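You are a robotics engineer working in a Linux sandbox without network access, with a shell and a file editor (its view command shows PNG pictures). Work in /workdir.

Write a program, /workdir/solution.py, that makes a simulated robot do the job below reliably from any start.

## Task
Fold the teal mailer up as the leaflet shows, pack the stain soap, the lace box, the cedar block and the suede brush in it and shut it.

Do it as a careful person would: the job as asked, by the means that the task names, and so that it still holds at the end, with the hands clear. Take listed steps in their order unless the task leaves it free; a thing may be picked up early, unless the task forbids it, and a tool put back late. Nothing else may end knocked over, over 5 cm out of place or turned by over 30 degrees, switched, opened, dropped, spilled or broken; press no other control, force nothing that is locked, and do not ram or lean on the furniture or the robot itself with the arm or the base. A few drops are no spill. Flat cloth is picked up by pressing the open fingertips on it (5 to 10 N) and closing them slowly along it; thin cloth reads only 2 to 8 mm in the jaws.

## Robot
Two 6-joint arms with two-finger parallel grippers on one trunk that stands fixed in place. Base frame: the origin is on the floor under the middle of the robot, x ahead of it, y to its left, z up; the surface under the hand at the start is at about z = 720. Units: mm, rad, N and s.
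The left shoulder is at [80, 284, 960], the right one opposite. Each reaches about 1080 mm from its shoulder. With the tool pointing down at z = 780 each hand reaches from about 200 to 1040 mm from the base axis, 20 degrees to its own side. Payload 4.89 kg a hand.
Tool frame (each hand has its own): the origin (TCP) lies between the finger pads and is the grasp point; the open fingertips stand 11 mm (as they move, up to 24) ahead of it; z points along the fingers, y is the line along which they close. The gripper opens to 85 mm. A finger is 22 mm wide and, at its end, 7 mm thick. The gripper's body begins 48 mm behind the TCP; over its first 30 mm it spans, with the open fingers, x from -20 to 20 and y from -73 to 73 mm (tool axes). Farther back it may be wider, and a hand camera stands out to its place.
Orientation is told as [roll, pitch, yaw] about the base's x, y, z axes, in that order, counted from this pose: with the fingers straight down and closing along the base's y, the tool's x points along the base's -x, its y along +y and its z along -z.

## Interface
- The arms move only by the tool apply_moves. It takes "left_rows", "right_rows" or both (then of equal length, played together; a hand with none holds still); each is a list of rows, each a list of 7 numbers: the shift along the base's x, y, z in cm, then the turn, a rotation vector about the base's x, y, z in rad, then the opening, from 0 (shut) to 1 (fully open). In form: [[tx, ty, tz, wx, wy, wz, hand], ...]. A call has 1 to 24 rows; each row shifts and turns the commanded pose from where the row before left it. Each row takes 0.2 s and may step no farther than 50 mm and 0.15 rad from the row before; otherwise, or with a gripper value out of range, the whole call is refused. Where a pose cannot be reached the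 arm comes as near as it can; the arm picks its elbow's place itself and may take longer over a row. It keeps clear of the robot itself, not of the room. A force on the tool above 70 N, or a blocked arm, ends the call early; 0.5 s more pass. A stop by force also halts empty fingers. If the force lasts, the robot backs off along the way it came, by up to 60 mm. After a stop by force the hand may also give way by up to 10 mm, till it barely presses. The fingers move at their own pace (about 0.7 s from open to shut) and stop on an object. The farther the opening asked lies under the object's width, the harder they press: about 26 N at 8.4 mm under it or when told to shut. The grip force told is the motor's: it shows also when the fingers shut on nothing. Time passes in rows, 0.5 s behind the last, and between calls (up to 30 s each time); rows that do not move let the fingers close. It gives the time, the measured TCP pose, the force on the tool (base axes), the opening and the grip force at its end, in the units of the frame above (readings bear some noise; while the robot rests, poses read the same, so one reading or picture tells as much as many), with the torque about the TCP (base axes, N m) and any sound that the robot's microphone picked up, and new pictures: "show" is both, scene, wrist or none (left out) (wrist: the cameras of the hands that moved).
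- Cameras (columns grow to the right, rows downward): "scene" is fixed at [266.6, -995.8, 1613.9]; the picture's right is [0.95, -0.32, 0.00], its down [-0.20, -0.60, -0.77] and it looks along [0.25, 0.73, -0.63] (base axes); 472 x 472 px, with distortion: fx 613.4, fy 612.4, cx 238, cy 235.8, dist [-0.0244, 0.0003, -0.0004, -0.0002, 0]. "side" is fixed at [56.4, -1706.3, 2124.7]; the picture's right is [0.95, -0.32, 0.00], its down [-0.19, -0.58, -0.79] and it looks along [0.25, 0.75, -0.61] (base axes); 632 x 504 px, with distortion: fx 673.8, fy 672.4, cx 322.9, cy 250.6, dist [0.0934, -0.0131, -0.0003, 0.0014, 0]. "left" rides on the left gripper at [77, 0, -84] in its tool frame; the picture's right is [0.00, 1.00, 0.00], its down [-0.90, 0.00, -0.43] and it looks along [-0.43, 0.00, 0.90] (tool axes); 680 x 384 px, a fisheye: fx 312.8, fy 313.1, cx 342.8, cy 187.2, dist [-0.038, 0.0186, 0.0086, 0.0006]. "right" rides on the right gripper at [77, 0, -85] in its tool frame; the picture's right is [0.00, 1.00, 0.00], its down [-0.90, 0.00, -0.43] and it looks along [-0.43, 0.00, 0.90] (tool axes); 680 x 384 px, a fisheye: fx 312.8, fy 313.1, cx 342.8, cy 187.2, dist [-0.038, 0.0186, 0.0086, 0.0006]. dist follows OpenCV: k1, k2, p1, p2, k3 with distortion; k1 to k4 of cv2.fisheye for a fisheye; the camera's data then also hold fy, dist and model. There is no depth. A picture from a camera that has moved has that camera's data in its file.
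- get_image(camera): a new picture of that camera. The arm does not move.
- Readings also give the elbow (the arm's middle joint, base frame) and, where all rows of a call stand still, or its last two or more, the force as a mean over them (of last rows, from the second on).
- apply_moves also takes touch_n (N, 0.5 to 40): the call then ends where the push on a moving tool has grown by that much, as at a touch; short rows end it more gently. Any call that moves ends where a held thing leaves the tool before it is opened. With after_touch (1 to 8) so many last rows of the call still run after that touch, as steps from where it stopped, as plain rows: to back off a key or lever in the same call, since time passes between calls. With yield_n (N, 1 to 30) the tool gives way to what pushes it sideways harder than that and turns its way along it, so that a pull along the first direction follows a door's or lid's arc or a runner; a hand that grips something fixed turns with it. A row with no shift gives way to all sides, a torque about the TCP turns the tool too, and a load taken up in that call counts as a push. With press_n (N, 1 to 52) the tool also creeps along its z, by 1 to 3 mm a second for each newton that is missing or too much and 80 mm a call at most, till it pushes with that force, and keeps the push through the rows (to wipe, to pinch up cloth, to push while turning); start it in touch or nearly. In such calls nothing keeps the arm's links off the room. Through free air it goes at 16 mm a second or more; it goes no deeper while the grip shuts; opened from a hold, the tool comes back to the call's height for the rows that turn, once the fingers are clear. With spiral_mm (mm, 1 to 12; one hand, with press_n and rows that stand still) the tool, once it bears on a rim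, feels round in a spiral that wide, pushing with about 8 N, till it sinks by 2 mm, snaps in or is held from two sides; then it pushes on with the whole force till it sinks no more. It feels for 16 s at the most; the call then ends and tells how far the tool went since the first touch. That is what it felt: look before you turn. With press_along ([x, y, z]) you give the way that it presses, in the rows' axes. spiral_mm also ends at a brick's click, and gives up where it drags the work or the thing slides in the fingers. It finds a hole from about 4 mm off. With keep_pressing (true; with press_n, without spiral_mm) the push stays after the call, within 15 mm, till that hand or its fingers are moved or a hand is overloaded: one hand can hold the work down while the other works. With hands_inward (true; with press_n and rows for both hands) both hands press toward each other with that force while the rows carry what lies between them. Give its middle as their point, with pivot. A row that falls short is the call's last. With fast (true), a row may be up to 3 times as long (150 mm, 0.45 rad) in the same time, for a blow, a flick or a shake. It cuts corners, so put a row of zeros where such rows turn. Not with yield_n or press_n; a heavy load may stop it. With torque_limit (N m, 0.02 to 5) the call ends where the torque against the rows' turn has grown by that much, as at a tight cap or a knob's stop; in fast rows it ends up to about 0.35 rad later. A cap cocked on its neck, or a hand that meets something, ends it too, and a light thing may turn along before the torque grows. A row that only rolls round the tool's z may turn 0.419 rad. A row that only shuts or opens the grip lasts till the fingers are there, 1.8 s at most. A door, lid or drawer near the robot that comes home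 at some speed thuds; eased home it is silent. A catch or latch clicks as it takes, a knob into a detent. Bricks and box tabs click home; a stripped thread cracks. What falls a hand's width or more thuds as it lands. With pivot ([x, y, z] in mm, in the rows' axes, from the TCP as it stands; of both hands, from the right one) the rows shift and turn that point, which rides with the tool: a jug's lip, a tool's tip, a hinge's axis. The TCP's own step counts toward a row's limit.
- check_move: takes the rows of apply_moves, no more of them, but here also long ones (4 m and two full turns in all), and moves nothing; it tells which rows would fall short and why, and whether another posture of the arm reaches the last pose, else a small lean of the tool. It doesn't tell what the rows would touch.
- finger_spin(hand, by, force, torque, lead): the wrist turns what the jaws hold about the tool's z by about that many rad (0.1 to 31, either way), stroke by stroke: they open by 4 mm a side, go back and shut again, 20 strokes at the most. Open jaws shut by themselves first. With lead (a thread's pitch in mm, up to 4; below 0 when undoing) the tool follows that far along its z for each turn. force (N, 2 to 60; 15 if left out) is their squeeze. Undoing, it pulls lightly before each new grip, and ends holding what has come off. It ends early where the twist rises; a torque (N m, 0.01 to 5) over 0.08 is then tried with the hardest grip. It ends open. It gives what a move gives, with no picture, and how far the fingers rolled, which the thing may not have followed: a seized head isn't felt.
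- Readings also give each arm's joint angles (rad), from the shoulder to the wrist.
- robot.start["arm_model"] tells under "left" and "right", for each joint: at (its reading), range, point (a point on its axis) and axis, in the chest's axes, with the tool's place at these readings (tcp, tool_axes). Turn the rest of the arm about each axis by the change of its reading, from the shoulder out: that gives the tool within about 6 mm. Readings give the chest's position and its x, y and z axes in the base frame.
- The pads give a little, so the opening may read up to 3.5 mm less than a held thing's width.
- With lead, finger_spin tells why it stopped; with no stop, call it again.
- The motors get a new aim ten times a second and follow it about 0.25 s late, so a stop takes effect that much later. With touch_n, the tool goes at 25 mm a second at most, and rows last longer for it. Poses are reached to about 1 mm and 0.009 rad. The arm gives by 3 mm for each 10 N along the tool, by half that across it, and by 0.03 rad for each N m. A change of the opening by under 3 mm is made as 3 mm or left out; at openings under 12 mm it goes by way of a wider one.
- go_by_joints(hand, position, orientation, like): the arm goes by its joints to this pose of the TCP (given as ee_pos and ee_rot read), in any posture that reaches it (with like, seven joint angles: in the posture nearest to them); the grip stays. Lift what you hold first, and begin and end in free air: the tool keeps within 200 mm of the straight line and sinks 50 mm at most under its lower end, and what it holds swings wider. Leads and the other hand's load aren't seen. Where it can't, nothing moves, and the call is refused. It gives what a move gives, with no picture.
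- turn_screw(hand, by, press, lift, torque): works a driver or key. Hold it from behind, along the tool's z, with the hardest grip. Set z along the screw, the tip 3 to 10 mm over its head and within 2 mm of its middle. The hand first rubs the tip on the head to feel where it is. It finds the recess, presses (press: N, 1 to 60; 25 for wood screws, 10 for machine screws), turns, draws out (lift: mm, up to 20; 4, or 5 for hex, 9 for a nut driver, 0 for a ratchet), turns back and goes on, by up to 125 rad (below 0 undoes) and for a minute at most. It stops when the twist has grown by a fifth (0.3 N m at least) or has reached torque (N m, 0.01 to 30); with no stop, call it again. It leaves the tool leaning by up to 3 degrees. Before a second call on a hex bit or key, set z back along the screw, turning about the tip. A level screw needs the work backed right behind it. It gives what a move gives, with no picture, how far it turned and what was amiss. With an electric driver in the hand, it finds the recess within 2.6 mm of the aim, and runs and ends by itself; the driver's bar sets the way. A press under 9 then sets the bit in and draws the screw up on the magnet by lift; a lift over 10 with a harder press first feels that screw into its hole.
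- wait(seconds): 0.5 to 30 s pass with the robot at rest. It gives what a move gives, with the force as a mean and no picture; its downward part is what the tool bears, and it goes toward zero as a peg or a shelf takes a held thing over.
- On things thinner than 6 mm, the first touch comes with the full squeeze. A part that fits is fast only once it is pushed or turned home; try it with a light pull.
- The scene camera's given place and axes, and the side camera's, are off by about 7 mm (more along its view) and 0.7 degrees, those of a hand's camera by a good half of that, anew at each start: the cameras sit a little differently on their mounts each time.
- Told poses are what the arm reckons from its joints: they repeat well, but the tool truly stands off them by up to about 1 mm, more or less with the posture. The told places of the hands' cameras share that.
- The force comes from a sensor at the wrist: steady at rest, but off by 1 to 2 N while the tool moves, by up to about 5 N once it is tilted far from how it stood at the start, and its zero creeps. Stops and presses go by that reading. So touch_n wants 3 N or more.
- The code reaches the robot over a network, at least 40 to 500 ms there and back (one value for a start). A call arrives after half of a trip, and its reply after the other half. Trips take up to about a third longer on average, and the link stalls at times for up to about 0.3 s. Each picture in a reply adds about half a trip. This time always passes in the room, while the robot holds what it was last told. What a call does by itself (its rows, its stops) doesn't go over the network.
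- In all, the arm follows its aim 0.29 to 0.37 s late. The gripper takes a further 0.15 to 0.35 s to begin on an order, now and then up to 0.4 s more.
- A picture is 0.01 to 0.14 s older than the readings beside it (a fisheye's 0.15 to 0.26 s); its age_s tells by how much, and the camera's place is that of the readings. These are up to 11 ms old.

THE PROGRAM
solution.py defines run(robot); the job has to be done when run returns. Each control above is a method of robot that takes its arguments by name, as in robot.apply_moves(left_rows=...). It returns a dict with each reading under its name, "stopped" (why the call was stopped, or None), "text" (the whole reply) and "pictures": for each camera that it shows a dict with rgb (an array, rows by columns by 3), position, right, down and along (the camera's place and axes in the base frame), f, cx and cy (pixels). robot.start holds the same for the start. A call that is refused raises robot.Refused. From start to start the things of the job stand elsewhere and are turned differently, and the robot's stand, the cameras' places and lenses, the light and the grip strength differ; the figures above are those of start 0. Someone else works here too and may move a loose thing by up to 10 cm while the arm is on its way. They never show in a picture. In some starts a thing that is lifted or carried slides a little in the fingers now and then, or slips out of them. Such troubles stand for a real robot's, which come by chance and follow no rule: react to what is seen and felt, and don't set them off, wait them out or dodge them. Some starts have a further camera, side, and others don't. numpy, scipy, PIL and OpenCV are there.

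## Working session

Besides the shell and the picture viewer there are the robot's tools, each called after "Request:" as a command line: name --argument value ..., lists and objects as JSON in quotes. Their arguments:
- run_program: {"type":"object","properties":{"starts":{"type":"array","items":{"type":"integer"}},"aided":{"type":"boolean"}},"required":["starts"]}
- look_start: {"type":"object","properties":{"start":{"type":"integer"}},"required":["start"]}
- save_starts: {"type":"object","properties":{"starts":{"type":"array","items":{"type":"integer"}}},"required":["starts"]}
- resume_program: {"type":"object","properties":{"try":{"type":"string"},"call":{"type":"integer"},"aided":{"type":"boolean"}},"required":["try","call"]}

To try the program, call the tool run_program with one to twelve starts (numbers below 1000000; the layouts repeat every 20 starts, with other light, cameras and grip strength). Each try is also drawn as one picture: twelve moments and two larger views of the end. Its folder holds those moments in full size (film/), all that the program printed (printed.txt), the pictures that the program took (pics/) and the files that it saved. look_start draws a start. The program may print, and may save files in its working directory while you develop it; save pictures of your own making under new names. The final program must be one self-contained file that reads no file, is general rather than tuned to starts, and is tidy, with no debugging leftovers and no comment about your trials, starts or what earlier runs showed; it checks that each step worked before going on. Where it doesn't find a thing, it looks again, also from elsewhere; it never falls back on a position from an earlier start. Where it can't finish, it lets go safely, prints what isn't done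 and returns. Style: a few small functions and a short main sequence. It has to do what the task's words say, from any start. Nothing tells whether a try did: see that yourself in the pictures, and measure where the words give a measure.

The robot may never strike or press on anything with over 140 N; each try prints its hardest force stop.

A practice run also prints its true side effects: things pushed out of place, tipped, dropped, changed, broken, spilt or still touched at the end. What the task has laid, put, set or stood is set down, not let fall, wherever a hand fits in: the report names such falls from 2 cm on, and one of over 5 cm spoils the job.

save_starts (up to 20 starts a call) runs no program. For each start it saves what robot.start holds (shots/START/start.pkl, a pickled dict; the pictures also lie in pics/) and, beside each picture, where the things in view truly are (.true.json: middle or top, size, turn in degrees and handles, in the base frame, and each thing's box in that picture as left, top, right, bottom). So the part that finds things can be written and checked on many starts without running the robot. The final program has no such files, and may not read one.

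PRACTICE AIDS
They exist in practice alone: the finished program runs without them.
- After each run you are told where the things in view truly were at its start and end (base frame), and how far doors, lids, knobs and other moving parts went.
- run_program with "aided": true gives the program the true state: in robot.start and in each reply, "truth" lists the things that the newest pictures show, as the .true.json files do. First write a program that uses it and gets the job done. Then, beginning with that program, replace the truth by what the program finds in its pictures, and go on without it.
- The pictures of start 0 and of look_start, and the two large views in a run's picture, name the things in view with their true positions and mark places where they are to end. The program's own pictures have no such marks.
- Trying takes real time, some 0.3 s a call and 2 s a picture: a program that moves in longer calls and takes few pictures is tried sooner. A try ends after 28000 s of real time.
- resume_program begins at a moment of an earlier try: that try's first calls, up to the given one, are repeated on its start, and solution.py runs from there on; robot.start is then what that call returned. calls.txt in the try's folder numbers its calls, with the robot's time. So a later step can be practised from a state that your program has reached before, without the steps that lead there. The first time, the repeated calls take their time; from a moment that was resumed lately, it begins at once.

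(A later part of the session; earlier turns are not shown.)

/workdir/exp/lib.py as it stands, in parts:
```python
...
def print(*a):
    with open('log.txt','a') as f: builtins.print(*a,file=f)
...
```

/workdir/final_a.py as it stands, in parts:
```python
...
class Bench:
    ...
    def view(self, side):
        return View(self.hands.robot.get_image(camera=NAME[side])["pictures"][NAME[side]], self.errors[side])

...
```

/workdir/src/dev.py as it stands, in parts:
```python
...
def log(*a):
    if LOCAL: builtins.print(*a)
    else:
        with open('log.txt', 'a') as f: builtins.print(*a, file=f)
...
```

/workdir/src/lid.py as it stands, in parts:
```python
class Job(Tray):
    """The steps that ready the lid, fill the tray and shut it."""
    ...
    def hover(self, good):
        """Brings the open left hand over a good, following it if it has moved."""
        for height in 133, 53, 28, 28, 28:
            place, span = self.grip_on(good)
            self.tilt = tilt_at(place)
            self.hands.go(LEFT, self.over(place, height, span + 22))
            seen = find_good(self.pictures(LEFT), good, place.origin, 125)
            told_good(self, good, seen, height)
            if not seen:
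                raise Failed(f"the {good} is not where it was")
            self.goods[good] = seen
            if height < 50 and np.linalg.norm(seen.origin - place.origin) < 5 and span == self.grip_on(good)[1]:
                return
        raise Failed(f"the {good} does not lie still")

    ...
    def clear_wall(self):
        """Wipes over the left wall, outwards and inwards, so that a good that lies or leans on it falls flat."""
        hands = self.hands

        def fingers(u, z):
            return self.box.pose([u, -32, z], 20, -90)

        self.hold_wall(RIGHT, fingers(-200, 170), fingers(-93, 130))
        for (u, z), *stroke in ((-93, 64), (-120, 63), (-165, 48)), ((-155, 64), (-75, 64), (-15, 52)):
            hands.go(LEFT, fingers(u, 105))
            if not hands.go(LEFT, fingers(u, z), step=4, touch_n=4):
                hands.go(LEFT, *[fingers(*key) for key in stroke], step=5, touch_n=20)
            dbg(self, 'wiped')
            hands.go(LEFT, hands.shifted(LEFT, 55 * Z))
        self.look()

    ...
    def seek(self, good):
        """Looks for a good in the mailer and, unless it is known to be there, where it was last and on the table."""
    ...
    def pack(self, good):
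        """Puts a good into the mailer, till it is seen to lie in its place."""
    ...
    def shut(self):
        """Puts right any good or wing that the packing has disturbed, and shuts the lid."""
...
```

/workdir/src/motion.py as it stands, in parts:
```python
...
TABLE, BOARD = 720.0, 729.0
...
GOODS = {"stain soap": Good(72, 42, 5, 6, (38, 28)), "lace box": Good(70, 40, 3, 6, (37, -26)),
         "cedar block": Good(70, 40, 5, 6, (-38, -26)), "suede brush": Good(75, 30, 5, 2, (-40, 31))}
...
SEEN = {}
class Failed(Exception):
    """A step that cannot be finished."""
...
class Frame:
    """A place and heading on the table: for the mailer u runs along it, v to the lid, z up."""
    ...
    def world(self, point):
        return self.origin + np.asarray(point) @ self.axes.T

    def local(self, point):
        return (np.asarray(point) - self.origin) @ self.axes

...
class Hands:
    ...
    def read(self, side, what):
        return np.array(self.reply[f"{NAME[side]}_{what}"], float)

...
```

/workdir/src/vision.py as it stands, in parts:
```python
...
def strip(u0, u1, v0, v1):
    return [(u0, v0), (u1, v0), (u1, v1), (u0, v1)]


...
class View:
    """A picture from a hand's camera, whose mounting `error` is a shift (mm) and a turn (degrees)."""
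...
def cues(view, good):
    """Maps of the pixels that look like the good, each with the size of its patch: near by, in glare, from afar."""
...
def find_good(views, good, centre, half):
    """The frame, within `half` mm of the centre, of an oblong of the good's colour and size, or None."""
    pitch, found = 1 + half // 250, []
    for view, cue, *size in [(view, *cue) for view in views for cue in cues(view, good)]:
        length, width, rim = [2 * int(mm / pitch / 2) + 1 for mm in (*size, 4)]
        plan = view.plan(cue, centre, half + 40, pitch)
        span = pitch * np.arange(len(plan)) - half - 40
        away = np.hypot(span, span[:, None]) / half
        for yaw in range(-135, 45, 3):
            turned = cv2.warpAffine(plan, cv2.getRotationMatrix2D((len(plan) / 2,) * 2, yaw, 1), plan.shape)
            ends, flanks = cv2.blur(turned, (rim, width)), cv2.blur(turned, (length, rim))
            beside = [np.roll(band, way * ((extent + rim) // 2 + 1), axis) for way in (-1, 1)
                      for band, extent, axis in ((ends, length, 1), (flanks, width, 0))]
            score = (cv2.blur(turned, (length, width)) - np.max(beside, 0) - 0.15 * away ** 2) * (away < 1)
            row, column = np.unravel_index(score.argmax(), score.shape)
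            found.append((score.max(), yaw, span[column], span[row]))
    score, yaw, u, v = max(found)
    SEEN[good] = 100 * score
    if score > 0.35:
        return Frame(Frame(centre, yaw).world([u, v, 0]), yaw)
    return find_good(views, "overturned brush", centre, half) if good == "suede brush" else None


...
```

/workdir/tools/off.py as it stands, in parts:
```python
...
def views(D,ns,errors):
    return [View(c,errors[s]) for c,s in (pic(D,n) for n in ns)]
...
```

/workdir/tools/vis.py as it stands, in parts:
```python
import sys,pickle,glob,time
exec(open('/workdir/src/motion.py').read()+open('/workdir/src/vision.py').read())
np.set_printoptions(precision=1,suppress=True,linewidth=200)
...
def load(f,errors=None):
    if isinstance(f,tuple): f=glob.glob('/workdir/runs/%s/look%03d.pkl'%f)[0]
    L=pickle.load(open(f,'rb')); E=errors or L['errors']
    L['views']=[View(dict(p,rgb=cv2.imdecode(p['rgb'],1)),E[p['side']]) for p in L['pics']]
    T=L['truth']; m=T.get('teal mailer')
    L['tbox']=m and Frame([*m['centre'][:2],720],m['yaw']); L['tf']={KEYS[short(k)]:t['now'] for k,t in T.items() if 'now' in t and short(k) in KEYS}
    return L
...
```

```bash
cd /workdir && G='cedar|DROP|wiped|on top|shoved|FAILED|STOP|feel' W=170 ./lg 061 135 | awk '/DROP cedar/{f=1} f||/^==/' | head -60; ls runs/061_start121 runs/061_start121/film; cat tools/off.py
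```

```text
== 061_start135
DROP cedar block row 6
 FAILED the cedar block slipped out of the fingers t=835 |l [-38 -24 58] F[0 1 1] g43 |r [328 -112 261] F[0 1 1] g85 
 cedar#32 h=0 sc 36 at [-57 -37] -6 err [2.3 -7.7] -6 z757
 wiped t=868 |l [-166 -32 48] F[0 2 0] g20 |r [104 -27 58] F[-2 -2 34] g38 
 wiped t=881 |l [-17 -32 52] F[0 1 1] g20 |r [104 -27 58] F[-2 -1 34] g38 
 cedar#34 h=0 sc 78 at [-48 -37] -0 err [2 -1.8] 0 z731
 on top t=917 |l [-49 -37 22] F[0 1 2] g0 |r [103 -26 58] F[-2 0 39] g38 
 shoved t=919 |l [-39 -27 21] F[-3 -1 10] g0 |r [103 -26 58] F[-2 0 38] g38 
 cedar#36 h=0 sc 84 at [-38 -31] -1 err [-1.4 -1.7] 0 z731
DROP suede brush row 5
 FAILED the suede brush slipped out of the fingers t=971 |l [-40 22 55] F[1 1 0] g33 |r [328 -113 260] F[0 2 1] g85 
 wiped t=1002 |l [-93 -33 76] F[0 1 1] g20 |r [104 -26 57] F[0 0 41] g40 
 wiped t=1017 |l [-15 -33 53] F[1 2 0] g20 |r [104 -26 57] F[0 0 41] g40 
 on top t=1050 |l [-48 -29 39] F[0 2 1] g0 |r [103 -27 58] F[-1 0 34] g38 
 shoved t=1054 |l [-38 28 39] F[-1 -1 2] g0 |r [104 -27 58] F[-1 0 33] g38 
 cedar#48 h=0 sc 40 at [-33 -8] 3 err [-22 2.3] 4 z731
 on top t=1103 |l [-32 -8 21] F[1 1 2] g0 |r [104 -26 58] F[0 0 41] g38 
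 shoved t=1105 |l [-38 -24 17] F[1 1 0] g0 |r [104 -26 58] F[0 0 42] g38 
 cedar#50 h=0 NOT SEEN [503.0, -196.0, 731.0]
 cedar#51 h=0 NOT SEEN [503.0, -196.0, 731.0]
 on top t=1145 |l [-33 -8 24] F[0 1 1] g0 |r [104 -26 58] F[-1 0 40] g38 
 shoved t=1147 |l [-38 -24 19] F[0 2 1] g0 |r [104 -26 58] F[-1 0 41] g38 
 cedar#53 h=0 NOT SEEN [503.0, -196.0, 731.0]
 cedar#54 h=0 NOT SEEN [503.0, -196.0, 731.0]
 on top t=1184 |l [-34 -8 32] F[0 1 1] g0 |r [104 -27 58] F[-1 -2 40] g38 
 shoved t=1186 |l [-38 -25 28] F[0 1 1] g0 |r [104 -27 58] F[-1 -1 40] g38 
 cedar#56 h=0 sc 80 at [-36 27] -3 err [2.3 -1.1] -4 z731
 on top t=1223 |l [-36 25 23] F[0 1 1] g0 |r [103 -26 58] F[-2 -2 39] g39 
 shoved t=1226 |l [-38 -20 21] F[-1 5 8] g0 |r [103 -26 58] F[-3 -2 39] g39 
 cedar#58 h=0 sc 84 at [-36 -9] -0 err [-0 -1.1] 0 z731
 on top t=1260 |l [-36 -11 21] F[1 1 3] g0 |r [104 -27 58] F[-1 0 31] g38 
 shoved t=1262 |l [-37 -25 21] F[-1 5 9] g0 |r [104 -27 58] F[-2 0 31] g38 
 cedar#60 h=0 sc 86 at [-37 -9] -0 err [0.1 0.5] 0 z731
 on top t=1296 |l [-37 -9 21] F[0 0 1] g0 |r [104 -27 58] F[-2 -1 37] g38 
 shoved t=1298 |l [-38 -23 21] F[2 5 7] g0 |r [104 -27 58] F[-2 -1 36] g38 
 cedar#62 h=0 sc 86 at [-35 -9] -1 err [0.7 -0.6] 0 z731
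 on top t=1333 |l [-35 -9 21] F[0 1 1] g0 |r [104 -26 58] F[-2 -1 39] g38 
 shoved t=1335 |l [-37 -23 21] F[0 5 7] g0 |r [104 -26 58] F[-1 -1 38] g38 
 cedar#64 h=0 sc 86 at [-37 -10] 2 err [-0.8 0.4] 3 z731
 on top t=1370 |l [-37 -12 21] F[0 1 2] g0 |r [103 -26 58] F[-1 0 41] g39 
 shoved t=1372 |l [-37 -23 21] F[1 5 7] g0 |r [103 -26 58] F[-1 0 41] g39 
 cedar#66 h=0 sc 86 at [-35 -10] -0 err [-0.1 -0.8] 0 z731
 on top t=1404 |l [-35 -12 21] F[-1 0 4] g0 |r [103 -27 58] F[0 0 33] g38 
 shoved t=1406 |l [-38 -25 21] F[1 5 8] g0 |r [103 -26 58] F[-1 0 33] g38 
 cedar#68 h=0 sc 86 at [-36 -9] -1 err [1.1 0.3] 0 z731
 on top t=1438 |l [-36 -10 21] F[0 1 2] g0 |r [104 -27 58] F[-2 0 36] g38 
 shoved t=1440 |l [-37 -24 21] F[-1 4 8] g0 |r [104 -27 58] F[-2 0 35] g38 
 cedar#70 h=0 sc 86 at [-35 -10] -1 err [0.4 0 ] 0 z731
 on top t=1476 |l [-35 -11 21] F[0 0 2] g0 |r [103 -26 58] F[-4 -1 35] g38 
 shoved t=1478 |l [-37 -24 21] F[0 5 8] g0 |r [103 -26 58] F[-4 -1 36] g38 
 cedar#72 h=0 sc 85 at [-36 -10] 2 err [-0.4 1.2] 3 z731
 on top t=1516 |l [-36 -11 21] F[0 0 1] g0 |r [104 -27 58] F[2 -3 43] g38 
 shoved t=1518 |l [-37 -23 21] F[1 5 7] g0 |r [104 -27 58] F[1 -3 43] g38 
 cedar#74 h=0 sc 86 at [-33 -10] -1 err [-0.5 -1.1] 0 z731
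 feel 72.1 t=1600 |l [0 -43 72] F[0 1 2] g0 |r [167 -73 260] F[-1 1 0] g85 
 feel 71.6 t=1610 |l [0 -41 72] F[1 0 2] g0 |r [167 -73 260] F[-1 1 0] g85 
 feel 56.7 t=1627 |l [0 -42 57] F[0 1 2] g0 |r [166 -73 260] F[-1 1 0] g85 
The mailer is folded, packed and shut.
runs/061_start121:
calls.txt
film
film.png
log.txt
look000.pkl
look001.pkl
look002.pkl
look003.pkl
look004.pkl
look005.pkl
look006.pkl
look007.pkl
look008.pkl
look009.pkl
look010.pkl
look011.pkl
look012.pkl
look013.pkl
look014.pkl
look015.pkl
look016.pkl
look017.pkl
look018.pkl
look019.pkl
look020.pkl
look021.pkl
look022.pkl
look023.pkl
look024.pkl
look025.pkl
look026.pkl
look027.pkl
look028.pkl
look029.pkl
look030.pkl
look031.pkl
look032.pkl
look033.pkl
look034.pkl
look035.pkl
look036.pkl
look037.pkl
look038.pkl
look039.pkl
look040.pkl
look041.pkl
look042.pkl
look043.pkl
look044.pkl
look045.pkl
look046.pkl
look047.pkl
look048.pkl
look049.pkl
look050.pkl
look051.pkl
look052.pkl
look053.pkl
look054.pkl
look055.pkl
look056.pkl
look057.pkl
look058.pkl
look059.pkl
look060.pkl
look061.pkl
look062.pkl
look063.pkl
look064.pkl
look065.pkl
look066.pkl
look067.pkl
look068.pkl
look069.pkl
look070.pkl
look071.pkl
look072.pkl
look073.pkl
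look074.pkl
look075.pkl
look076.pkl
look077.pkl
look078.pkl
look079.pkl
look080.pkl
look081.pkl
look082.pkl
look083.pkl
look084.pkl
look085.pkl
look086.pkl
look087.pkl
look088.pkl
look089.pkl
look090.pkl
look091.pkl
look092.pkl
pics
printed.txt
solution.py

runs/061_start121/film:
00_0s.png
01_45s.png
02_104s.png
03_148s.png
04_216s.png
05_304s.png
06_473s.png
07_652s.png
08_806s.png
09_947s.png
10_1168s.png
11_1339s.png
"""Offline helpers: load pictures of a run."""
import sys,json,glob,numpy as np
from PIL import Image
src=''.join(open('/workdir/src/%s.py'%n).read() for n in ('motion','vision','job','lid'))
exec(src,globals())
np.set_printoptions(precision=1,suppress=True,linewidth=200)
def pic(D,n):
    f=glob.glob('/workdir/runs/%s/pics/%03d_*.png'%(D,n))[0]
    c=json.load(open(f[:-4]+'.json')); c['rgb']=np.array(Image.open(f).convert('RGB'))
    for k in ('position','right','down','along'): c[k]=np.array(c[k])
    return c, (LEFT if 'left' in f else RIGHT)
def views(D,ns,errors):
    return [View(c,errors[s]) for c,s in (pic(D,n) for n in ns)]
def gauge(D,far=(3,4),near=(8,9,12,13)):
    errors={s:np.zeros(6) for s in NAME}; folds=dict.fromkeys(PANELS,0)
    v=views(D,far,errors); box=locate(v,Frame([500,-70,TABLE],-90),folds)[0]
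    n=views(D,near,errors); box=locate(n,box,folds)[0]
    refine(n+v,box,folds,[],list(errors.values())); return errors
TRAY={'floor':0,'front':90,'back':90,'lid':-15,'tuck':62}
for s in NAME: TRAY.update({(s,'front ear'):89,(s,'back ear'):89,(s,'wing'):94,(s,'outer'):90,(s,'top'):92,(s,'inner'):88})
```

```bash
cd /workdir && ls exp | head -80; cat tools/mont.py; ls tools; python3 - <<'E'
import pickle,cv2,numpy as np
ims=[]
for n in (49,50,51,60,61,62):
    d=pickle.load(open('runs/061_start138/look%03d.pkl'%n,'rb'))
    ims.append(cv2.imdecode(d['pics'][0]['rgb'],1)[...,::-1])
cv2.imwrite('out/m138.png',np.vstack([np.hstack(ims[i:i+2]) for i in (0,2,4)]))
E
```

```text
c1.py
d1.py
e1.py
e2.py
e3.py
e4.py
e5.py
e6.py
e7.py
f1.py
f2.py
g1.py
g2.py
g3.py
g4.py
grip.py
h1.py
h2.py
lib.py
p1.py
p2.py
p3.py
p4.py
pin.py
r1.py
r2.py
state.py
t1.py
txt.py
import sys
from PIL import Image,ImageDraw
out=sys.argv[1]; nc=int(sys.argv[2]); sc=float(sys.argv[3]); fs=sys.argv[4:]
ims=[Image.open(f).convert('RGB') for f in fs]
ims=[i.resize((int(i.width*sc),int(i.height*sc)),Image.LANCZOS) for i in ims]
w=max(i.width for i in ims);h=max(i.height for i in ims)
M=Image.new('RGB',(w*nc,h*((len(ims)+nc-1)//nc)))
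for i,im in enumerate(ims):
    ImageDraw.Draw(im).text((3,3),fs[i].split('/')[-1],fill=(255,0,0))
    M.paste(im,(w*(i%nc),h*(i//nc)))
M.save(out)
cam.py
end.py
final.py
g1.py
g2.py
g3.py
g4.py
g5.py
g6.py
g7.py
g8.py
layouts.py
mont.py
off.py
overview.py
parts.py
s1.py
state.py
stats.py
tops.py
v1.py
v2.py
v3.py
v4.py
v5.py
vis.py
```

View /workdir/out/m138.png

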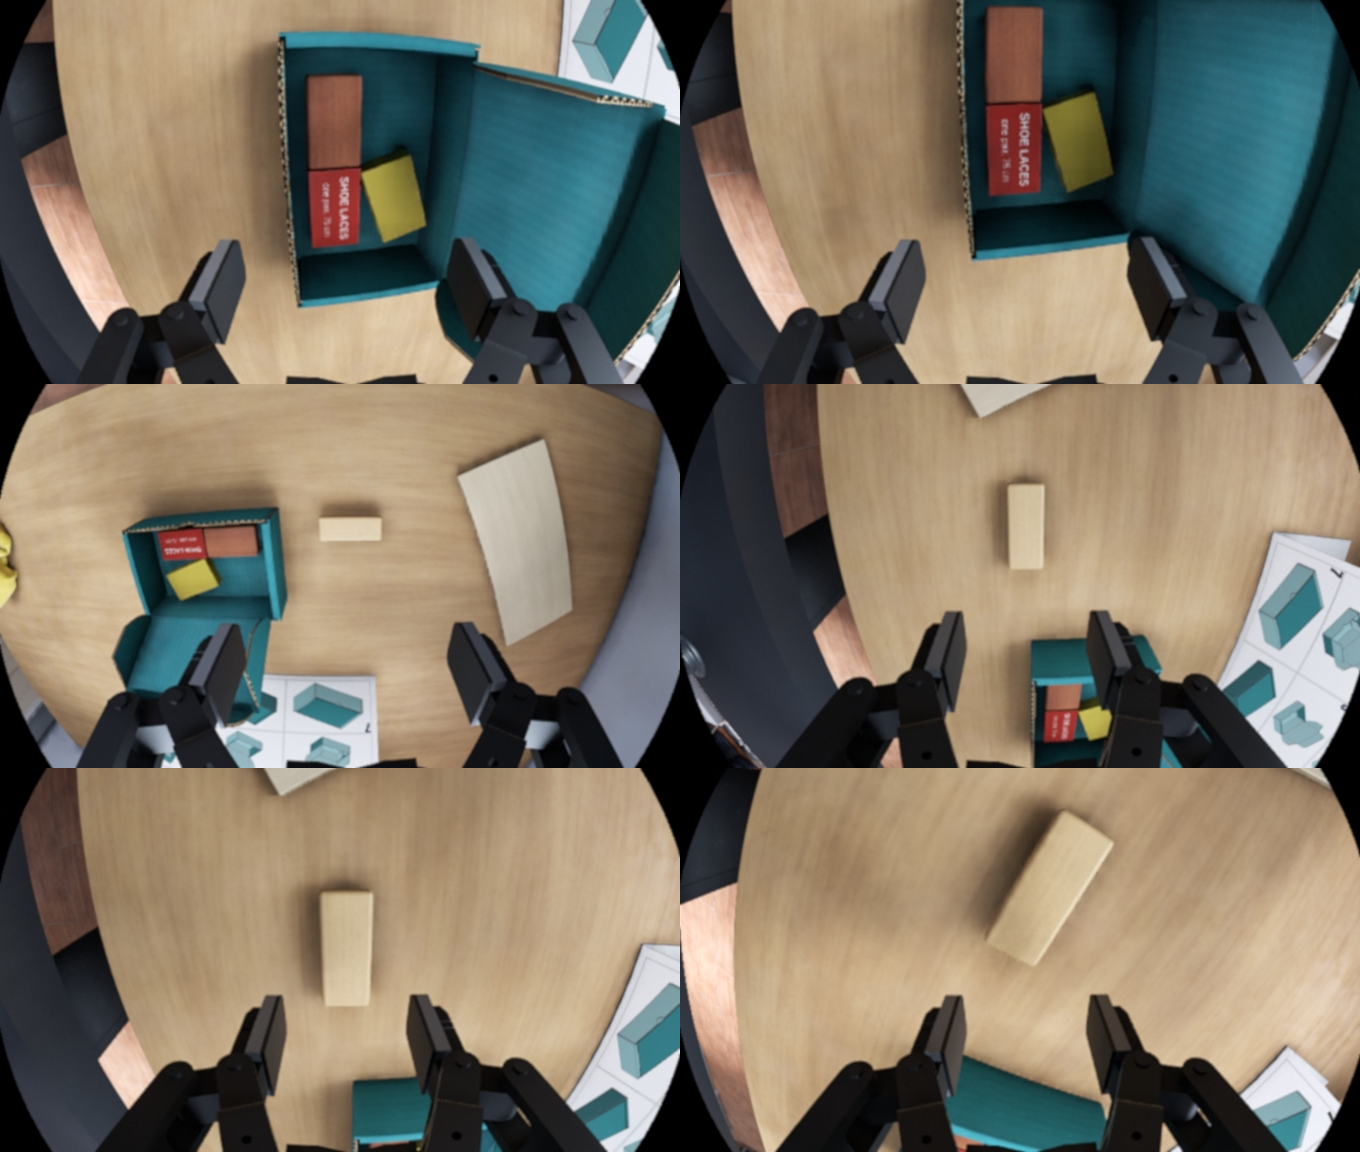

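```bash
cd /workdir && cat tools/state.py; cat > tools/o1.py <<'E'
exec(open('/workdir/tools/off.py').read())
import pickle
def load(D,n):
    d=pickle.load(open('/workdir/runs/%s/look%03d.pkl'%(D,n),'rb'))
    vs=[View(dict(p,rgb=cv2.imdecode(p['rgb'],1)),d['errors'][p['side']]) for p in d['pics']]
    return d,vs
if __name__=='__main__':
  ims=[]
  for n in (60,61,62,63):
    d,vs=load('061_start138',n); box=Frame(*d['box'])
    f=find_good(vs,'suede brush',d['centre'],d['half']); print(n,SEEN,box.local(f.origin),f.yaw-box.yaw)
    cue=cues(vs[0],'overturned brush')[0][0]
    plan=vs[0].plan(cue,d['centre'],165,1)
    im=cv2.cvtColor(np.uint8(np.clip((plan-np.median(cue))*60+128,0,255)),cv2.COLOR_GRAY2BGR)
    c=f.world(np.c_[strip(-36,36,-14,14),np.zeros(4)])-d['centre']+165
    cv2.polylines(im,[np.int32(c[:,:2])],True,(0,0,255),1); ims.append(im)
  cv2.imwrite('/workdir/out/o1.png',np.hstack(ims))
E
python3 tools/o1.py
```

```text
"""state.py RUNDIR LOOKNO -> writes exp/state.py, prints the call to resume at"""
import sys,pickle,glob,numpy as np
D=glob.glob('/workdir/runs/'+sys.argv[1])[0]; L=pickle.load(open(f'{D}/look{int(sys.argv[2]):03d}.pkl','rb'))
G={}
for f in sorted(glob.glob(D+'/look*.pkl')):
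    X=pickle.load(open(f,'rb'))
    if X['t']<=L['t']: G.update({k:(t['centre'][:2]+[746],t['yaw']%180-180) for k,t in X['truth'].items() if k in('stain soap','lace box','cedar block','suede brush')})
open('/workdir/exp/state.py','w').write(f'''
def restored(robot):
    j = Job(robot); j.box = Frame({L['box'][0].tolist()}, {float(L['box'][1])}); j.folds = { {k:round(float(v),1) for k,v in L['folds'].items()} }
    for s, e in { {k:v.round(3).tolist() for k,v in L['errors'].items()} }.items(): j.errors[s][:] = e
    j.goods = {{g: Frame(*p) for g, p in {G}.items()}}
    return j
''')
C=[l.split() for l in open(D+'/calls.txt') if l[0].isdigit()]
k=max(i for i,c in enumerate(C) if float(c[1])<=L['t']+.06); print(C[k-1:k+4], len(G),'goods')
60 {'suede brush': np.float64(12.362718827323912), 'overturned brush': np.float64(78.25195156768798)} [-223.   -64.7   20. ] -1.2176661295816302
61 {'suede brush': np.float64(18.253518227920534), 'overturned brush': np.float64(43.20385204406738)} [-180.5  -52.8   20. ] 28.78233387041837
62 {'suede brush': np.float64(23.467823316955567), 'overturned brush': np.float64(61.19390934631348)} [-223.7  -64.9   20. ] -1.2176661295816302
63 {'suede brush': np.float64(23.294989390182494), 'overturned brush': np.float64(42.69491404418945)} [-182.6  -52.5   20. ] 28.78233387041837
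```

View /workdir/out/o1.png

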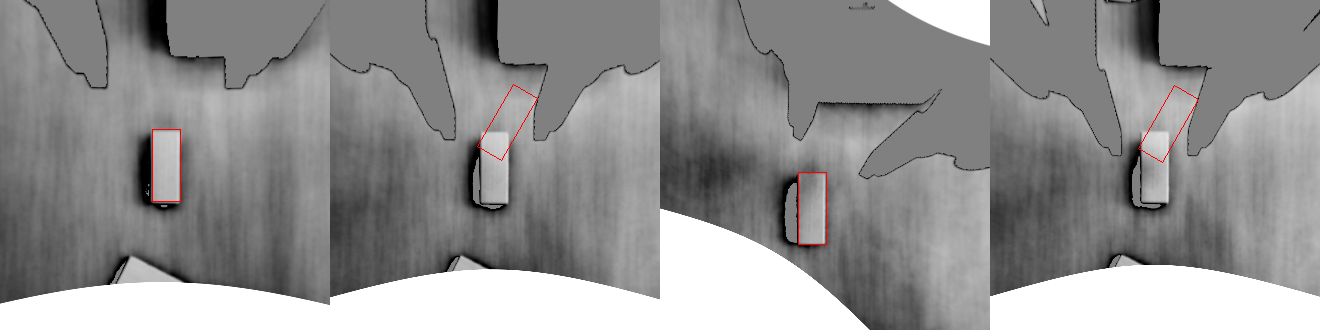

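```bash
cd /workdir && cat > tools/o2.py <<'E'
exec(open('/workdir/tools/o1.py').read().split("if __name__")[0])
from multiprocessing import Pool
import os
cv2.setNumThreads(1)
_cues=cues
def variant(name):
    def c(view,good):
        if good!='overturned brush': return _cues(view,good)
        hue,saturation=(view.hue+60)%360-60,view.saturation
        pale=5*np.log(view.value*(1-saturation/2)+1e-3)
        vmin,k=name
        wood=(abs(hue-34)<14)&(saturation>0.15)&(view.value>vmin)
        if k==0: return [(np.where(wood,pale,np.median(pale[wood])),73,28)]
        w=np.float32(wood)
        fill=cv2.blur(pale*w,(k,k))/(cv2.blur(w,(k,k))+1e-6)
        fill=np.where(cv2.blur(w,(k,k))>0.02,fill,np.median(pale[wood]))
        return [(np.where(wood,pale,fill),73,28)]
    return c
NAMES=[(0.4,0),(0.25,0),(0.4,61),(0.25,61),(0.25,121),(0.3,91)]
def one(f):
    global cues
    D,n=f.split('/')[-2],int(f[-7:-4])
    d=pickle.load(open(f,'rb'))
    if d.get('good')!='suede brush': return
    d,vs=load(D,n); box=Frame(*d['box']); cues=_cues
    SEEN.clear(); find_good(vs,'suede brush',d['centre'],d['half'])
    if SEEN['suede brush']>35: return
    out=[]
    for name in NAMES:
        cues=variant(name); r=find_good(vs,'overturned brush',d['centre'],d['half'])
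        out.append((SEEN['overturned brush'],box.local(r.origin)[:2].round().astype(int).tolist() if r else None))
    t=d['truth'].get('suede brush'); 
    return D,n,(box.local(t['centre']).round().astype(int).tolist() if t else None),d['half'],out
if __name__=='__main__':
    fs=sorted(glob.glob('/workdir/runs/0[56]*/look*.pkl'))
    fs=[f for f in fs if f.split('/')[-2][:3] in('056','058','059','060','061')]
    with Pool(os.cpu_count()) as p: R=[r for r in p.map(one,fs) if r]
    pickle.dump(R,open('/workdir/out/o2.pkl','wb'))
    quiet=0
    for D,n,t,half,out in R:
        if all(o[1] is None for o in out): quiet+=1; continue
        print(D[:3],D[9:],n,t,half,' '.join('%.0f%s'%(s,str(p).replace(' ','') if p else '') for s,p in out))
    print('quiet',quiet,len(R))
E
nproc; time python3 tools/o2.py | cut -c1-170 | awk 'NR<=75||/quiet/'
```

```text
2
059 123 61 [-163, -83, 8] 100 3 23 69[30,-35] 93[35,-25] 18 33
059 123 62 [-163, -83, 8] 100 3 18 81[41,-31] 108[52,-25] 25 33
059 123 63 [-163, -83, 8] 160 116[-162,-80] 116[-162,-80] 116[-162,-80] 116[-162,-80] 116[-162,-80] 116[-162,-80]
059 123 64 [-163, -83, 8] 400 105[-164,-81] 105[-164,-81] 105[-164,-81] 105[-164,-81] 105[-164,-81] 105[-164,-81]
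059 123 65 [-163, -83, 8] 400 114[-165,-79] 114[-165,-79] 114[-165,-79] 114[-165,-79] 114[-165,-79] 114[-165,-79]
059 123 66 [-163, -83, 8] 125 138[-162,-81] 138[-162,-81] 138[-162,-81] 138[-162,-81] 138[-162,-81] 138[-162,-81]
059 123 68 [-163, -83, 8] 100 2 24 64[30,-36] 92[30,-25] 22 29
059 123 69 [-163, -83, 8] 100 3 17 70[50,-34] 106[52,-25] 27 35[30,-26]
059 123 70 [-163, -83, 8] 160 114[-162,-80] 114[-162,-80] 114[-162,-80] 114[-162,-80] 114[-162,-80] 114[-162,-80]
059 123 71 [-163, -83, 8] 400 106[-163,-80] 106[-163,-80] 106[-163,-80] 106[-163,-80] 106[-163,-80] 106[-163,-80]
059 123 72 [-163, -83, 8] 400 107[-165,-79] 107[-165,-79] 107[-165,-79] 107[-165,-79] 107[-165,-79] 107[-165,-79]
059 123 73 [-163, -83, 8] 125 131[-163,-81] 131[-163,-81] 131[-163,-81] 131[-163,-81] 131[-163,-81] 131[-163,-81]
059 123 75 [-163, -83, 8] 100 4 23 72[36,-34] 92[34,-24] 18 28
059 123 76 [-163, -83, 8] 100 4 18 62[38,-33] 110[51,-26] 26 35
059 123 77 [-163, -83, 8] 160 115[-162,-80] 115[-162,-80] 115[-162,-80] 115[-162,-80] 115[-162,-80] 115[-162,-80]
059 123 78 [-163, -83, 8] 400 107[-163,-80] 107[-163,-80] 107[-163,-80] 107[-163,-80] 107[-163,-80] 107[-163,-80]
059 123 79 [-163, -83, 8] 400 92[-165,-79] 92[-165,-79] 93[-165,-79] 93[-165,-79] 93[-165,-79] 93[-165,-79]
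059 123 80 [-163, -83, 8] 125 133[-163,-81] 133[-163,-81] 133[-163,-81] 133[-163,-81] 133[-163,-81] 133[-163,-81]
059 123 82 [-163, -83, 8] 100 4 24 69[37,-35] 92[34,-24] 18 28
059 123 83 [-163, -83, 8] 100 3 19 79[40,-33] 110[48,-26] 26 39[46,-26]
059 123 84 [-163, -83, 8] 160 114[-162,-80] 114[-162,-80] 114[-162,-80] 114[-162,-80] 114[-162,-80] 114[-162,-80]
059 123 85 [-163, -83, 8] 400 108[-164,-81] 108[-164,-81] 108[-164,-81] 108[-164,-81] 108[-164,-81] 108[-164,-81]
059 123 86 [-163, -83, 8] 400 99[-165,-79] 99[-165,-79] 99[-165,-79] 99[-165,-79] 99[-165,-79] 99[-165,-79]
059 123 87 [-163, -83, 8] 125 135[-163,-81] 135[-163,-81] 135[-163,-81] 135[-163,-81] 135[-163,-81] 135[-163,-81]
059 123 89 [-163, -83, 8] 100 3 24 73[35,-34] 97[27,-24] 17 29
059 123 90 [-163, -83, 8] 100 4 18 73[36,-31] 104[43,-25] 24 44[44,-26]
059 123 91 [-163, -83, 8] 160 108[-162,-80] 108[-162,-80] 108[-162,-80] 108[-162,-80] 108[-162,-80] 108[-162,-80]
059 123 92 [-163, -83, 8] 400 105[-164,-81] 105[-164,-81] 105[-164,-81] 105[-164,-81] 105[-164,-81] 105[-164,-81]
059 123 93 [-163, -83, 8] 400 107[-164,-78] 107[-164,-78] 107[-164,-78] 107[-164,-78] 107[-164,-78] 107[-164,-78]
059 123 94 [-163, -83, 8] 125 128[-163,-81] 128[-163,-81] 128[-163,-81] 128[-163,-81] 128[-163,-81] 128[-163,-81]
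059 123 96 [-163, -83, 8] 100 3 21 67[33,-34] 87[33,-22] 31 31
059 123 97 [-163, -83, 8] 100 4 17 68[43,-34] 112[46,-26] 25 41[10,-25]
059 123 98 [-163, -83, 8] 160 106[-162,-80] 106[-162,-80] 106[-162,-80] 106[-162,-80] 106[-162,-80] 106[-162,-80]
059 123 99 [-163, -83, 8] 400 96[-164,-81] 96[-164,-81] 96[-164,-81] 96[-164,-81] 96[-164,-81] 96[-164,-81]
059 123 100 [-163, -83, 8] 400 113[-165,-79] 113[-165,-79] 113[-165,-79] 113[-165,-79] 113[-165,-79] 113[-165,-79]
059 123 101 [-163, -83, 8] 125 128[-163,-81] 128[-163,-81] 128[-163,-81] 128[-163,-81] 128[-163,-81] 128[-163,-81]
059 123 103 [-163, -84, 8] 100 3 21 70[35,-34] 87[25,-23] 31 35[-52,8]
059 123 104 [-163, -84, 8] 100 3 17 67[39,-35] 108[43,-26] 26 47[18,-26]
059 123 105 [-163, -84, 8] 160 112[-162,-81] 112[-162,-81] 112[-162,-81] 112[-162,-81] 112[-162,-81] 112[-162,-81]
059 123 106 [-163, -84, 8] 400 106[-163,-80] 106[-163,-80] 106[-163,-80] 106[-163,-80] 106[-163,-80] 106[-163,-80]
059 123 107 [-163, -84, 8] 400 114[-165,-80] 114[-165,-80] 114[-165,-80] 114[-165,-80] 114[-165,-80] 114[-165,-80]
060 121 85 [-146, -37, 8] 100 8 33 92[7,-33] 92[13,-33] 39[34,14] 35[10,-8]
060 121 86 [-146, -37, 8] 100 7 32 75[27,-32] 112[11,-30] 11 78[-25,-20]
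060 121 89 [-146, -37, 8] 100 7 37[17,-30] 103[8,-34] 102[11,-30] 38[34,16] 35[9,-6]
060 121 90 [-146, -37, 8] 100 6 24 82[26,-31] 120[7,-28] 7 81[-24,-20]
060 123 57 [-119, -18, 40] 100 6 29 63[30,-32] 70[-38,-27] 42[-63,-52] 30
060 123 58 [-119, -18, 40] 100 4 30 84[34,-34] 98[37,-28] 19 13
060 123 61 [-155, 23, 8] 100 5 29 73[48,-32] 63[32,-28] 39[0,-7] 34
060 123 62 [-155, 23, 8] 100 4 28 76[36,-36] 84[27,-30] 19 16
060 123 63 [-155, 23, 8] 160 97[-154,26] 97[-154,26] 97[-154,26] 97[-154,26] 97[-154,26] 97[-154,26]
060 123 64 [-155, 23, 8] 125 149[-155,23] 149[-155,23] 149[-155,23] 149[-155,23] 149[-155,23] 149[-155,23]
060 123 65 [-155, 23, 8] 125 107[-155,23] 107[-155,23] 107[-155,23] 107[-155,23] 107[-155,23] 107[-155,23]
060 123 66 [-155, 23, 8] 125 89[-156,23] 89[-156,23] 89[-156,23] 89[-156,23] 89[-156,23] 89[-156,23]
060 123 67 None 125 96[-203,-35] 96[-203,-35] 96[-203,-35] 96[-203,-35] 96[-203,-35] 96[-203,-35]
060 123 68 None 125 51[-203,-38] 92[-174,-26] 51[-203,-38] 93[-174,-26] 92[-174,-26] 55[-171,-25]
060 123 69 None 125 45[-206,-37] 48[-184,-16] 45[-206,-37] 52[-186,-17] 47[-184,-16] 44[-206,-37]
060 123 71 None 100 4 29 64[45,-32] 66[35,-27] 36[12,-3] 33
060 123 72 None 100 4 29 75[31,-35] 91[37,-29] 18 12
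060 123 73 None 160 98[-203,-36] 98[-203,-36] 98[-203,-36] 98[-203,-36] 98[-203,-36] 98[-203,-36]
060 123 74 None 125 82[-203,-38] 82[-203,-38] 82[-203,-38] 82[-203,-38] 82[-203,-38] 82[-203,-38]
060 123 75 None 125 49[-177,-25] 92[-174,-25] 44[-174,-27] 93[-176,-25] 90[-176,-25] 59[-168,-26]
060 123 76 None 125 39[-206,-37] 42[-185,-17] 39[-206,-37] 50[-186,-18] 42[-185,-17] 37[-206,-37]
060 123 78 None 100 4 28 78[43,-34] 65[24,-28] 37[10,-3] 34
060 123 79 None 100 3 30 89[38,-36] 90[30,-30] 20 15
060 123 80 None 160 99[-203,-36] 99[-203,-36] 99[-203,-36] 99[-203,-36] 99[-203,-36] 99[-203,-36]
060 123 81 None 125 75[-202,-38] 75[-202,-38] 75[-202,-38] 75[-202,-38] 75[-202,-38] 75[-202,-38]
060 123 82 None 125 49[-176,-25] 88[-169,-25] 44[-174,-25] 88[-169,-25] 87[-169,-25] 60[-172,-24]
060 123 83 None 125 35 40[-185,-17] 34 48[-188,-18] 40[-185,-17] 35
060 123 85 None 100 5 28 82[48,-32] 65[33,-27] 41[0,-6] 34
060 123 86 None 100 3 28 80[32,-34] 88[38,-29] 22 14
060 123 87 None 160 100[-203,-35] 100[-203,-35] 100[-203,-35] 100[-203,-35] 100[-203,-35] 100[-203,-35]
060 123 88 None 125 81[-204,-38] 81[-204,-38] 81[-204,-38] 81[-204,-38] 81[-204,-38] 81[-204,-38]
060 123 89 None 125 50[-179,-23] 91[-170,-25] 46[-175,-25] 91[-170,-25] 91[-170,-25] 59[-172,-24]
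060 123 90 None 125 43[-204,-37] 42[-205,-36] 42[-204,-37] 44[-150,-1] 42[-205,-36] 42[-205,-36]
060 123 92 None 100 5 27 68[39,-36] 64[25,-28] 40[-1,-6] 35
quiet 12 243
real	3m1.401s
user	4m29.341s
sys	0m6.079s
```

```bash
cd /workdir && python3 - <<'E'
p='src/vision.py'; s=open(p).read()
old='''    return find_good(views, "overturned brush", centre, half) if good == "suede brush" else None
'''
new='''    if good == "suede brush" and views[0].camera["position"][2] > TABLE + 220:
        return find_good(views, "overturned brush", centre, half)
    return None
'''
assert old in s; open(p,'w').write(s.replace(old,new))
p='src/lid.py'; s=open(p).read()
old='''            if not seen:
                raise Failed(f"the {good} is not where it was")
'''
new='''            if not seen and good == "suede brush" and height < 100:
                seen = place  # with its bristles down it can be told from the table only from afar
            if not seen:
                raise Failed(f"the {good} is not where it was")
'''
assert old in s; s=s.replace(old,new)
s=s.replace("fingers(-200, 170), fingers(-93, 130))","fingers(-200, 170), fingers(-74, 130))")
s=s.replace("((-93, 64), (-120, 63), (-165, 48)), ((-155, 64)","((-74, 64), (-120, 63), (-165, 48)), ((-155, 64)")
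open(p,'w').write(s)
E
cat exp/r1.py; echo ---; cat exp/r2.py; python3 tools/state.py 061_start137 66; G='look#66' ./lg 061 137; G='look#40' ./lg 061 121; G='look#48' ./lg 061 138
```

```text
ONLY=('LIW','LOW','LWT','RIW','ROW','RWT')
DBG={'raised':('right','left'),'roll':('right',)}
def run(robot):
    j = restored(robot); j.loose = {'lid', 'tuck'}
    j.folds.update({(1,'outer'):90,(1,'top'):92,(1,'inner'):88})
    j.look((1,'outer'),(1,'inner'))
    j.fold(j.side_wall, {(1, "outer"): 90, (1, "inner"): 88}, 1)
---
DBG={}
def run(robot):
    j = restored(robot); j.loose = {'lid', 'tuck'}
    GOODS['cedar block'] = (*GOODS['cedar block'][:3], (41, -26))
    j.goods['cedar block'] = Frame(j.box.world([-27, -36, 20]), j.box.yaw)
    j.pack('cedar block'); j.pack('suede brush'); j.look()
    j.fold(j.shut_lid, {"lid": 90}); log('flush', j.flush)
[['646', '1077.3', 's', 'apply_moves'], ['647', '1078.4', 's', 'wait'], ['648', '1078.5', 's', 'get_image'], ['649', '1078.7', 's', 'get_image'], ['650', '1081.4', 's', 'apply_moves']] 4 goods
== 061_start137
look#66 t=1078 n=121 at [559 -84] -95 err [0.1 -0.4] 0.7 moved [0 0]
Stopped: the suede brush cannot be packed. Not done: pack the suede brush, shut the lid.
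== 061_start121
look#40 t=837 n=95 at [504 -165] 270 err [-1.5 -1.5] 0.1 moved [0 0]
Stopped: the suede brush cannot be packed. Not done: pack the suede brush, shut the lid.
== 061_start138
look#48 t=1057 n=146 at [485 -81] -89 err [0.9 0.1] -0.2 moved [0 0]
Stopped: the suede brush cannot be packed. Not done: pack the suede brush, shut the lid.
```

```bash
cd /workdir && cat > tools/states.py <<'E'
"""states.py RUNDIR:LOOK ... -> exp/state.py with several states, picked by the robot's time"""
import sys,pickle,glob,numpy as np
S={}
for a in sys.argv[1:]:
    r,n=a.split(':'); D=glob.glob('/workdir/runs/'+r)[0]; L=pickle.load(open(f'{D}/look{int(n):03d}.pkl','rb'))
    S[round(L['t'])]=(L['box'][0].tolist(),float(L['box'][1]),{k:round(float(v),1) for k,v in L['folds'].items()},{k:v.round(3).tolist() for k,v in L['errors'].items()})
    C=[l.split() for l in open(D+'/calls.txt') if l[0].isdigit()]
    k=max(i for i,c in enumerate(C) if float(c[1])<=L['t']+.06); print(r,C[k])
open('/workdir/exp/state.py','w').write(f'''
STATES={S}
def restored(robot):
    o,yaw,folds,errors=STATES[min(STATES,key=lambda t:abs(t-robot.start['time']))]
    j = Job(robot); j.box = Frame(o,yaw); j.folds = folds; j.loose = {{'lid', 'tuck'}}
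    for s, e in errors.items(): j.errors[s][:] = e
    j.goods = {{g: Frame(j.box.world([*GOODS[g].slot,20]),j.box.yaw) for g in GOODS}}
    return j
''')
E
python3 tools/states.py 061_start137:66 061_start121:40 061_start138:48
cat > exp/r3.py <<'E'
DBG={}
def run(robot):
    j = restored(robot); g='suede brush'
    j.goods[g] = Frame(j.box.world([-175, -40, 17]), j.box.yaw)
    j.seek(g); j.pack(g); j.shut(); print('done')
E
./mk r3
```

```text
061_start137 ['647', '1078.4', 's', 'wait']
061_start121 ['486', '837.1', 's', 'get_image']
061_start138 ['541', '1056.8', 's', 'wait']
```

Request:
resume_program --try "061_start137" --call 649 --aided true

```text
start 137: the program ran to its end; ended at 1468 s after 263 calls; force stops 0; side effects: none; picture: runs/062_start137/film.png
truly, at the start (base frame, mm): teal mailer middle [501.0, -99.0, 721.0], turned -118.0 degrees; stain soap middle [448.0, 331.0, 738.0], turned -100.0 degrees; teal mailer inside top [504.0, -101.0, 723.0], turned -118.0 degrees; lace box middle [521.0, 322.0, 737.0], turned -106.0 degrees; cedar block middle [592.0, 298.0, 737.0], turned -100.0 degrees; suede brush middle [666.0, 289.0, 737.0], turned -106.0 degrees; teal mailer left outer wall middle [562.0, 13.0, 721.0], turned to 0.0 degrees (shut 90.0, open 0.0); teal mailer left back ear middle [638.0, -34.0, 721.0], turned to 0.0 degrees (shut 90.0, open 0.0); teal mailer left wall top middle [577.0, 42.0, 721.0], turned to 0.0 degrees (shut 90.0, open 0.0); teal mailer back wall middle [581.0, -142.0, 721.0], turned to -0.0 degrees (shut 90.0, open 0.0); teal mailer left inner wall middle [592.0, 70.0, 721.0], turned to 0.0 degrees (shut 90.0, open 0.0); teal mailer left front ear middle [481.0, 51.0, 721.0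], turned to -0.0 degrees (shut 90.0, open 0.0); teal mailer front wall middle [422.0, -56.0, 721.0], turned to 0.0 degrees (shut 90.0, open 0.0); teal mailer left lid wing middle [712.0, -90.0, 721.0], turned to 0.0 degrees (shut 90.0, open 0.0); teal mailer lid middle [659.0, -184.0, 721.0], turned to -0.0 degrees (shut 90.0, open 0.0); teal mailer right outer wall middle [440.0, -211.0, 721.0], turned to 0.0 degrees (shut 90.0, open 0.0)
truly, at the end (base frame, mm): teal mailer middle [557.0, -83.0, 721.0], turned -95.0 degrees; stain soap middle [582.0, -124.0, 732.0], turned -95.0 degrees; teal mailer inside top [561.0, -83.0, 723.0], turned -95.0 degrees; lace box middle [529.0, -117.0, 731.0], turned 90.0 degrees; cedar block middle [531.0, -45.0, 740.0], turned 88.0 degrees; suede brush middle [592.0, -46.0, 731.0], turned 85.0 degrees; teal mailer lid middle [558.0, -83.0, 777.0], turned to 91.0 degrees (shut 90.0, open 0.0); teal mailer front wall middle [495.0, -78.0, 750.0], turned to 89.2 degrees (shut 90.0, open 0.0); teal mailer tuck flap middle [499.0, -78.0, 749.0], turned to 88.5 degrees (shut 90.0, open 0.0); teal mailer right wall top middle [549.0, -178.0, 780.0], turned to 90.3 degrees (shut 90.0, open 0.0); teal mailer left wall top middle [565.0, 12.0, 779.0], turned to 92.2 degrees (shut 90.0, open 0.0); teal mailer right lid wing middle [550.0, -168.0, 756.0], turned to 94.1 degrees (shut 90.0, open 0.0); teal mailer left lid wing middle [564.0, 2.0, 756.0], turned to 94.6 degrees (shut 90.0, open 0.0); teal mailer right front ear middle [515.0, -175.0, 750.0], turned to 89.5 degrees (shut 90.0, open 0.0); teal mailer left front ear middle [531.0, 15.0, 750.0], turned to 89.5 degrees (shut 90.0, open 0.0); teal mailer right inner wall middle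 [550.0, -174.0, 751.0], turned to 89.0 degrees (shut 90.0, open 0.0)
truly, parts that move: teal mailer left outer wall turns from 90 (shut) to 0 (open) degrees: 0 at the start, 0 to 90.4 on the way, 89.5 at the end; teal mailer left back ear turns from 90 (shut) to 0 (open) degrees: 0 at the start, -5.5 to 157.1 on the way, 89.5 at the end; teal mailer left wall top turns from 90 (shut) to 0 (open) degrees: 0 at the start, -0.4 to 93.8 on the way, 92.2 at the end; teal mailer back wall turns from 90 (shut) to 0 (open) degrees: -0 at the start, -0 to 138.1 on the way, 91.3 at the end; teal mailer left inner wall turns from 90 (shut) to 0 (open) degrees: 0 at the start, 0 to 128 on the way, 87.1 at the end; teal mailer left front ear turns from 90 (shut) to 0 (open) degrees: -0 at the start, -0 to 158.7 on the way, 89.5 at the end; teal mailer front wall turns from 90 (shut) to 0 (open) degrees: 0 at the start, 0 to 133.3 on the way, 89.2 at the end; teal mailer left lid wing turns from 90 (shut) to 0 (open) degrees: 0 at the start, 0 to 167.6 on the way, 94.6 at the end
pack: the suede brush stayed behind
pack: the suede brush stayed behind
done
```

Request:
resume_program --try "061_start121" --call 486 --aided true

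```text
start 121: the program ran to its end; ended at 1061 s after 145 calls; force stops 0; side effects: cedar block was let fall 5 cm into its place; picture: runs/063_start121/film.png
truly, at the start (base frame, mm): teal mailer middle [377.0, -123.0, 721.0], turned -70.0 degrees; stain soap middle [516.0, 216.0, 738.0], turned 37.0 degrees; teal mailer inside top [381.0, -122.0, 723.0], turned -70.0 degrees; lace box middle [468.0, 272.0, 737.0], turned 31.0 degrees; cedar block middle [432.0, 338.0, 737.0], turned 37.0 degrees; suede brush middle [384.0, 394.0, 737.0], turned 31.0 degrees; teal mailer tuck flap middle [626.0, -32.0, 721.0], turned to -0.0 degrees (shut 90.0, open 0.0); goods board middle [450.0, 305.0, 724.0], turned 34.0 degrees; teal mailer lid middle [546.0, -61.0, 721.0], turned to -0.0 degrees (shut 90.0, open 0.0); leaflet middle [809.0, -153.0, 853.0], turned -92.0 degrees; teal mailer right lid wing middle [585.0, -162.0, 721.0], turned to 0.0 degrees (shut 90.0, open 0.0); teal mailer left lid wing middle [510.0, 41.0, 721.0], turned to 0.0 degrees (shut 90.0, open 0.0); teal mailer back wall middle [463.0, -92.0, 721.0], turned to -0.0 degrees (shut 90.0, open 0.0); teal mailer right back ear middle [504.0, -207.0, 721.0], turned to 0.0 degrees (shut 90.0, open 0.0); teal mailer left back ear middle [419.0, 22.0, 721.0], turned to 0.0 degrees (shut 90.0, open 0.0); teal mailer right outer wall middle [422.0, -243.0, 721.0], turned to 0.0 degrees (shut 90.0, open 0.0)
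truly, at the end (base frame, mm): teal mailer middle [502.0, -165.0, 721.0], turned -91.0 degrees; stain soap middle [532.0, -202.0, 732.0], turned -91.0 degrees; teal mailer inside top [506.0, -165.0, 723.0], turned -91.0 degrees; lace box middle [480.0, -199.0, 731.0], turned -83.0 degrees; cedar block middle [477.0, -126.0, 731.0], turned 92.0 degrees; suede brush middle [534.0, -125.0, 731.0], turned 90.0 degrees; teal mailer lid middle [503.0, -165.0, 777.0], turned to 90.9 degrees (shut 90.0, open 0.0); teal mailer front wall middle [440.0, -164.0, 750.0], turned to 89.1 degrees (shut 90.0, open 0.0); teal mailer tuck flap middle [443.0, -164.0, 749.0], turned to 88.6 degrees (shut 90.0, open 0.0); teal mailer right wall top middle [501.0, -260.0, 779.0], turned to 90.6 degrees (shut 90.0, open 0.0); teal mailer left wall top middle [503.0, -69.0, 780.0], turned to 90.3 degrees (shut 90.0, open 0.0); teal mailer right lid wing middle [501.0, -250.0, 756.0], turned to 94.6 degrees (shut 90.0, open 0.0); teal mailer left lid wing middle [503.0, -79.0, 756.0], turned to 95.0 degrees (shut 90.0, open 0.0); teal mailer right front ear middle [467.0, -259.0, 750.0], turned to 89.5 degrees (shut 90.0, open 0.0); teal mailer right inner wall middle [501.0, -256.0, 751.0], turned to 88.7 degrees (shut 90.0, open 0.0); teal mailer left front ear middle [469.0, -69.0, 750.0], turned to 89.5 degrees (shut 90.0, open 0.0)
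truly, parts that move: teal mailer tuck flap turns from 90 (shut) to 0 (open) degrees: -0 at the start, -0 to 112.5 on the way, 88.6 at the end; teal mailer lid turns from 90 (shut) to 0 (open) degrees: -0 at the start, -36.1 to 91.2 on the way, 90.9 at the end; teal mailer right lid wing turns from 90 (shut) to 0 (open) degrees: 0 at the start, 0 to 168.3 on the way, 94.6 at the end; teal mailer left lid wing turns from 90 (shut) to 0 (open) degrees: 0 at the start, 0 to 168.6 on the way, 95 at the end; teal mailer back wall turns from 90 (shut) to 0 (open) degrees: -0 at the start, -0 to 137.4 on the way, 91.3 at the end; teal mailer right back ear turns from 90 (shut) to 0 (open) degrees: 0 at the start, -4.4 to 158.7 on the way, 89.6 at the end; teal mailer left back ear turns from 90 (shut) to 0 (open) degrees: 0 at the start, -4.4 to 161 on the way, 89.5 at the end; teal mailer right outer wall turns from 90 (shut) to 0 (open) degrees: 0 at the start, 0 to 90.5 on the way, 89.5 at the end
done
```

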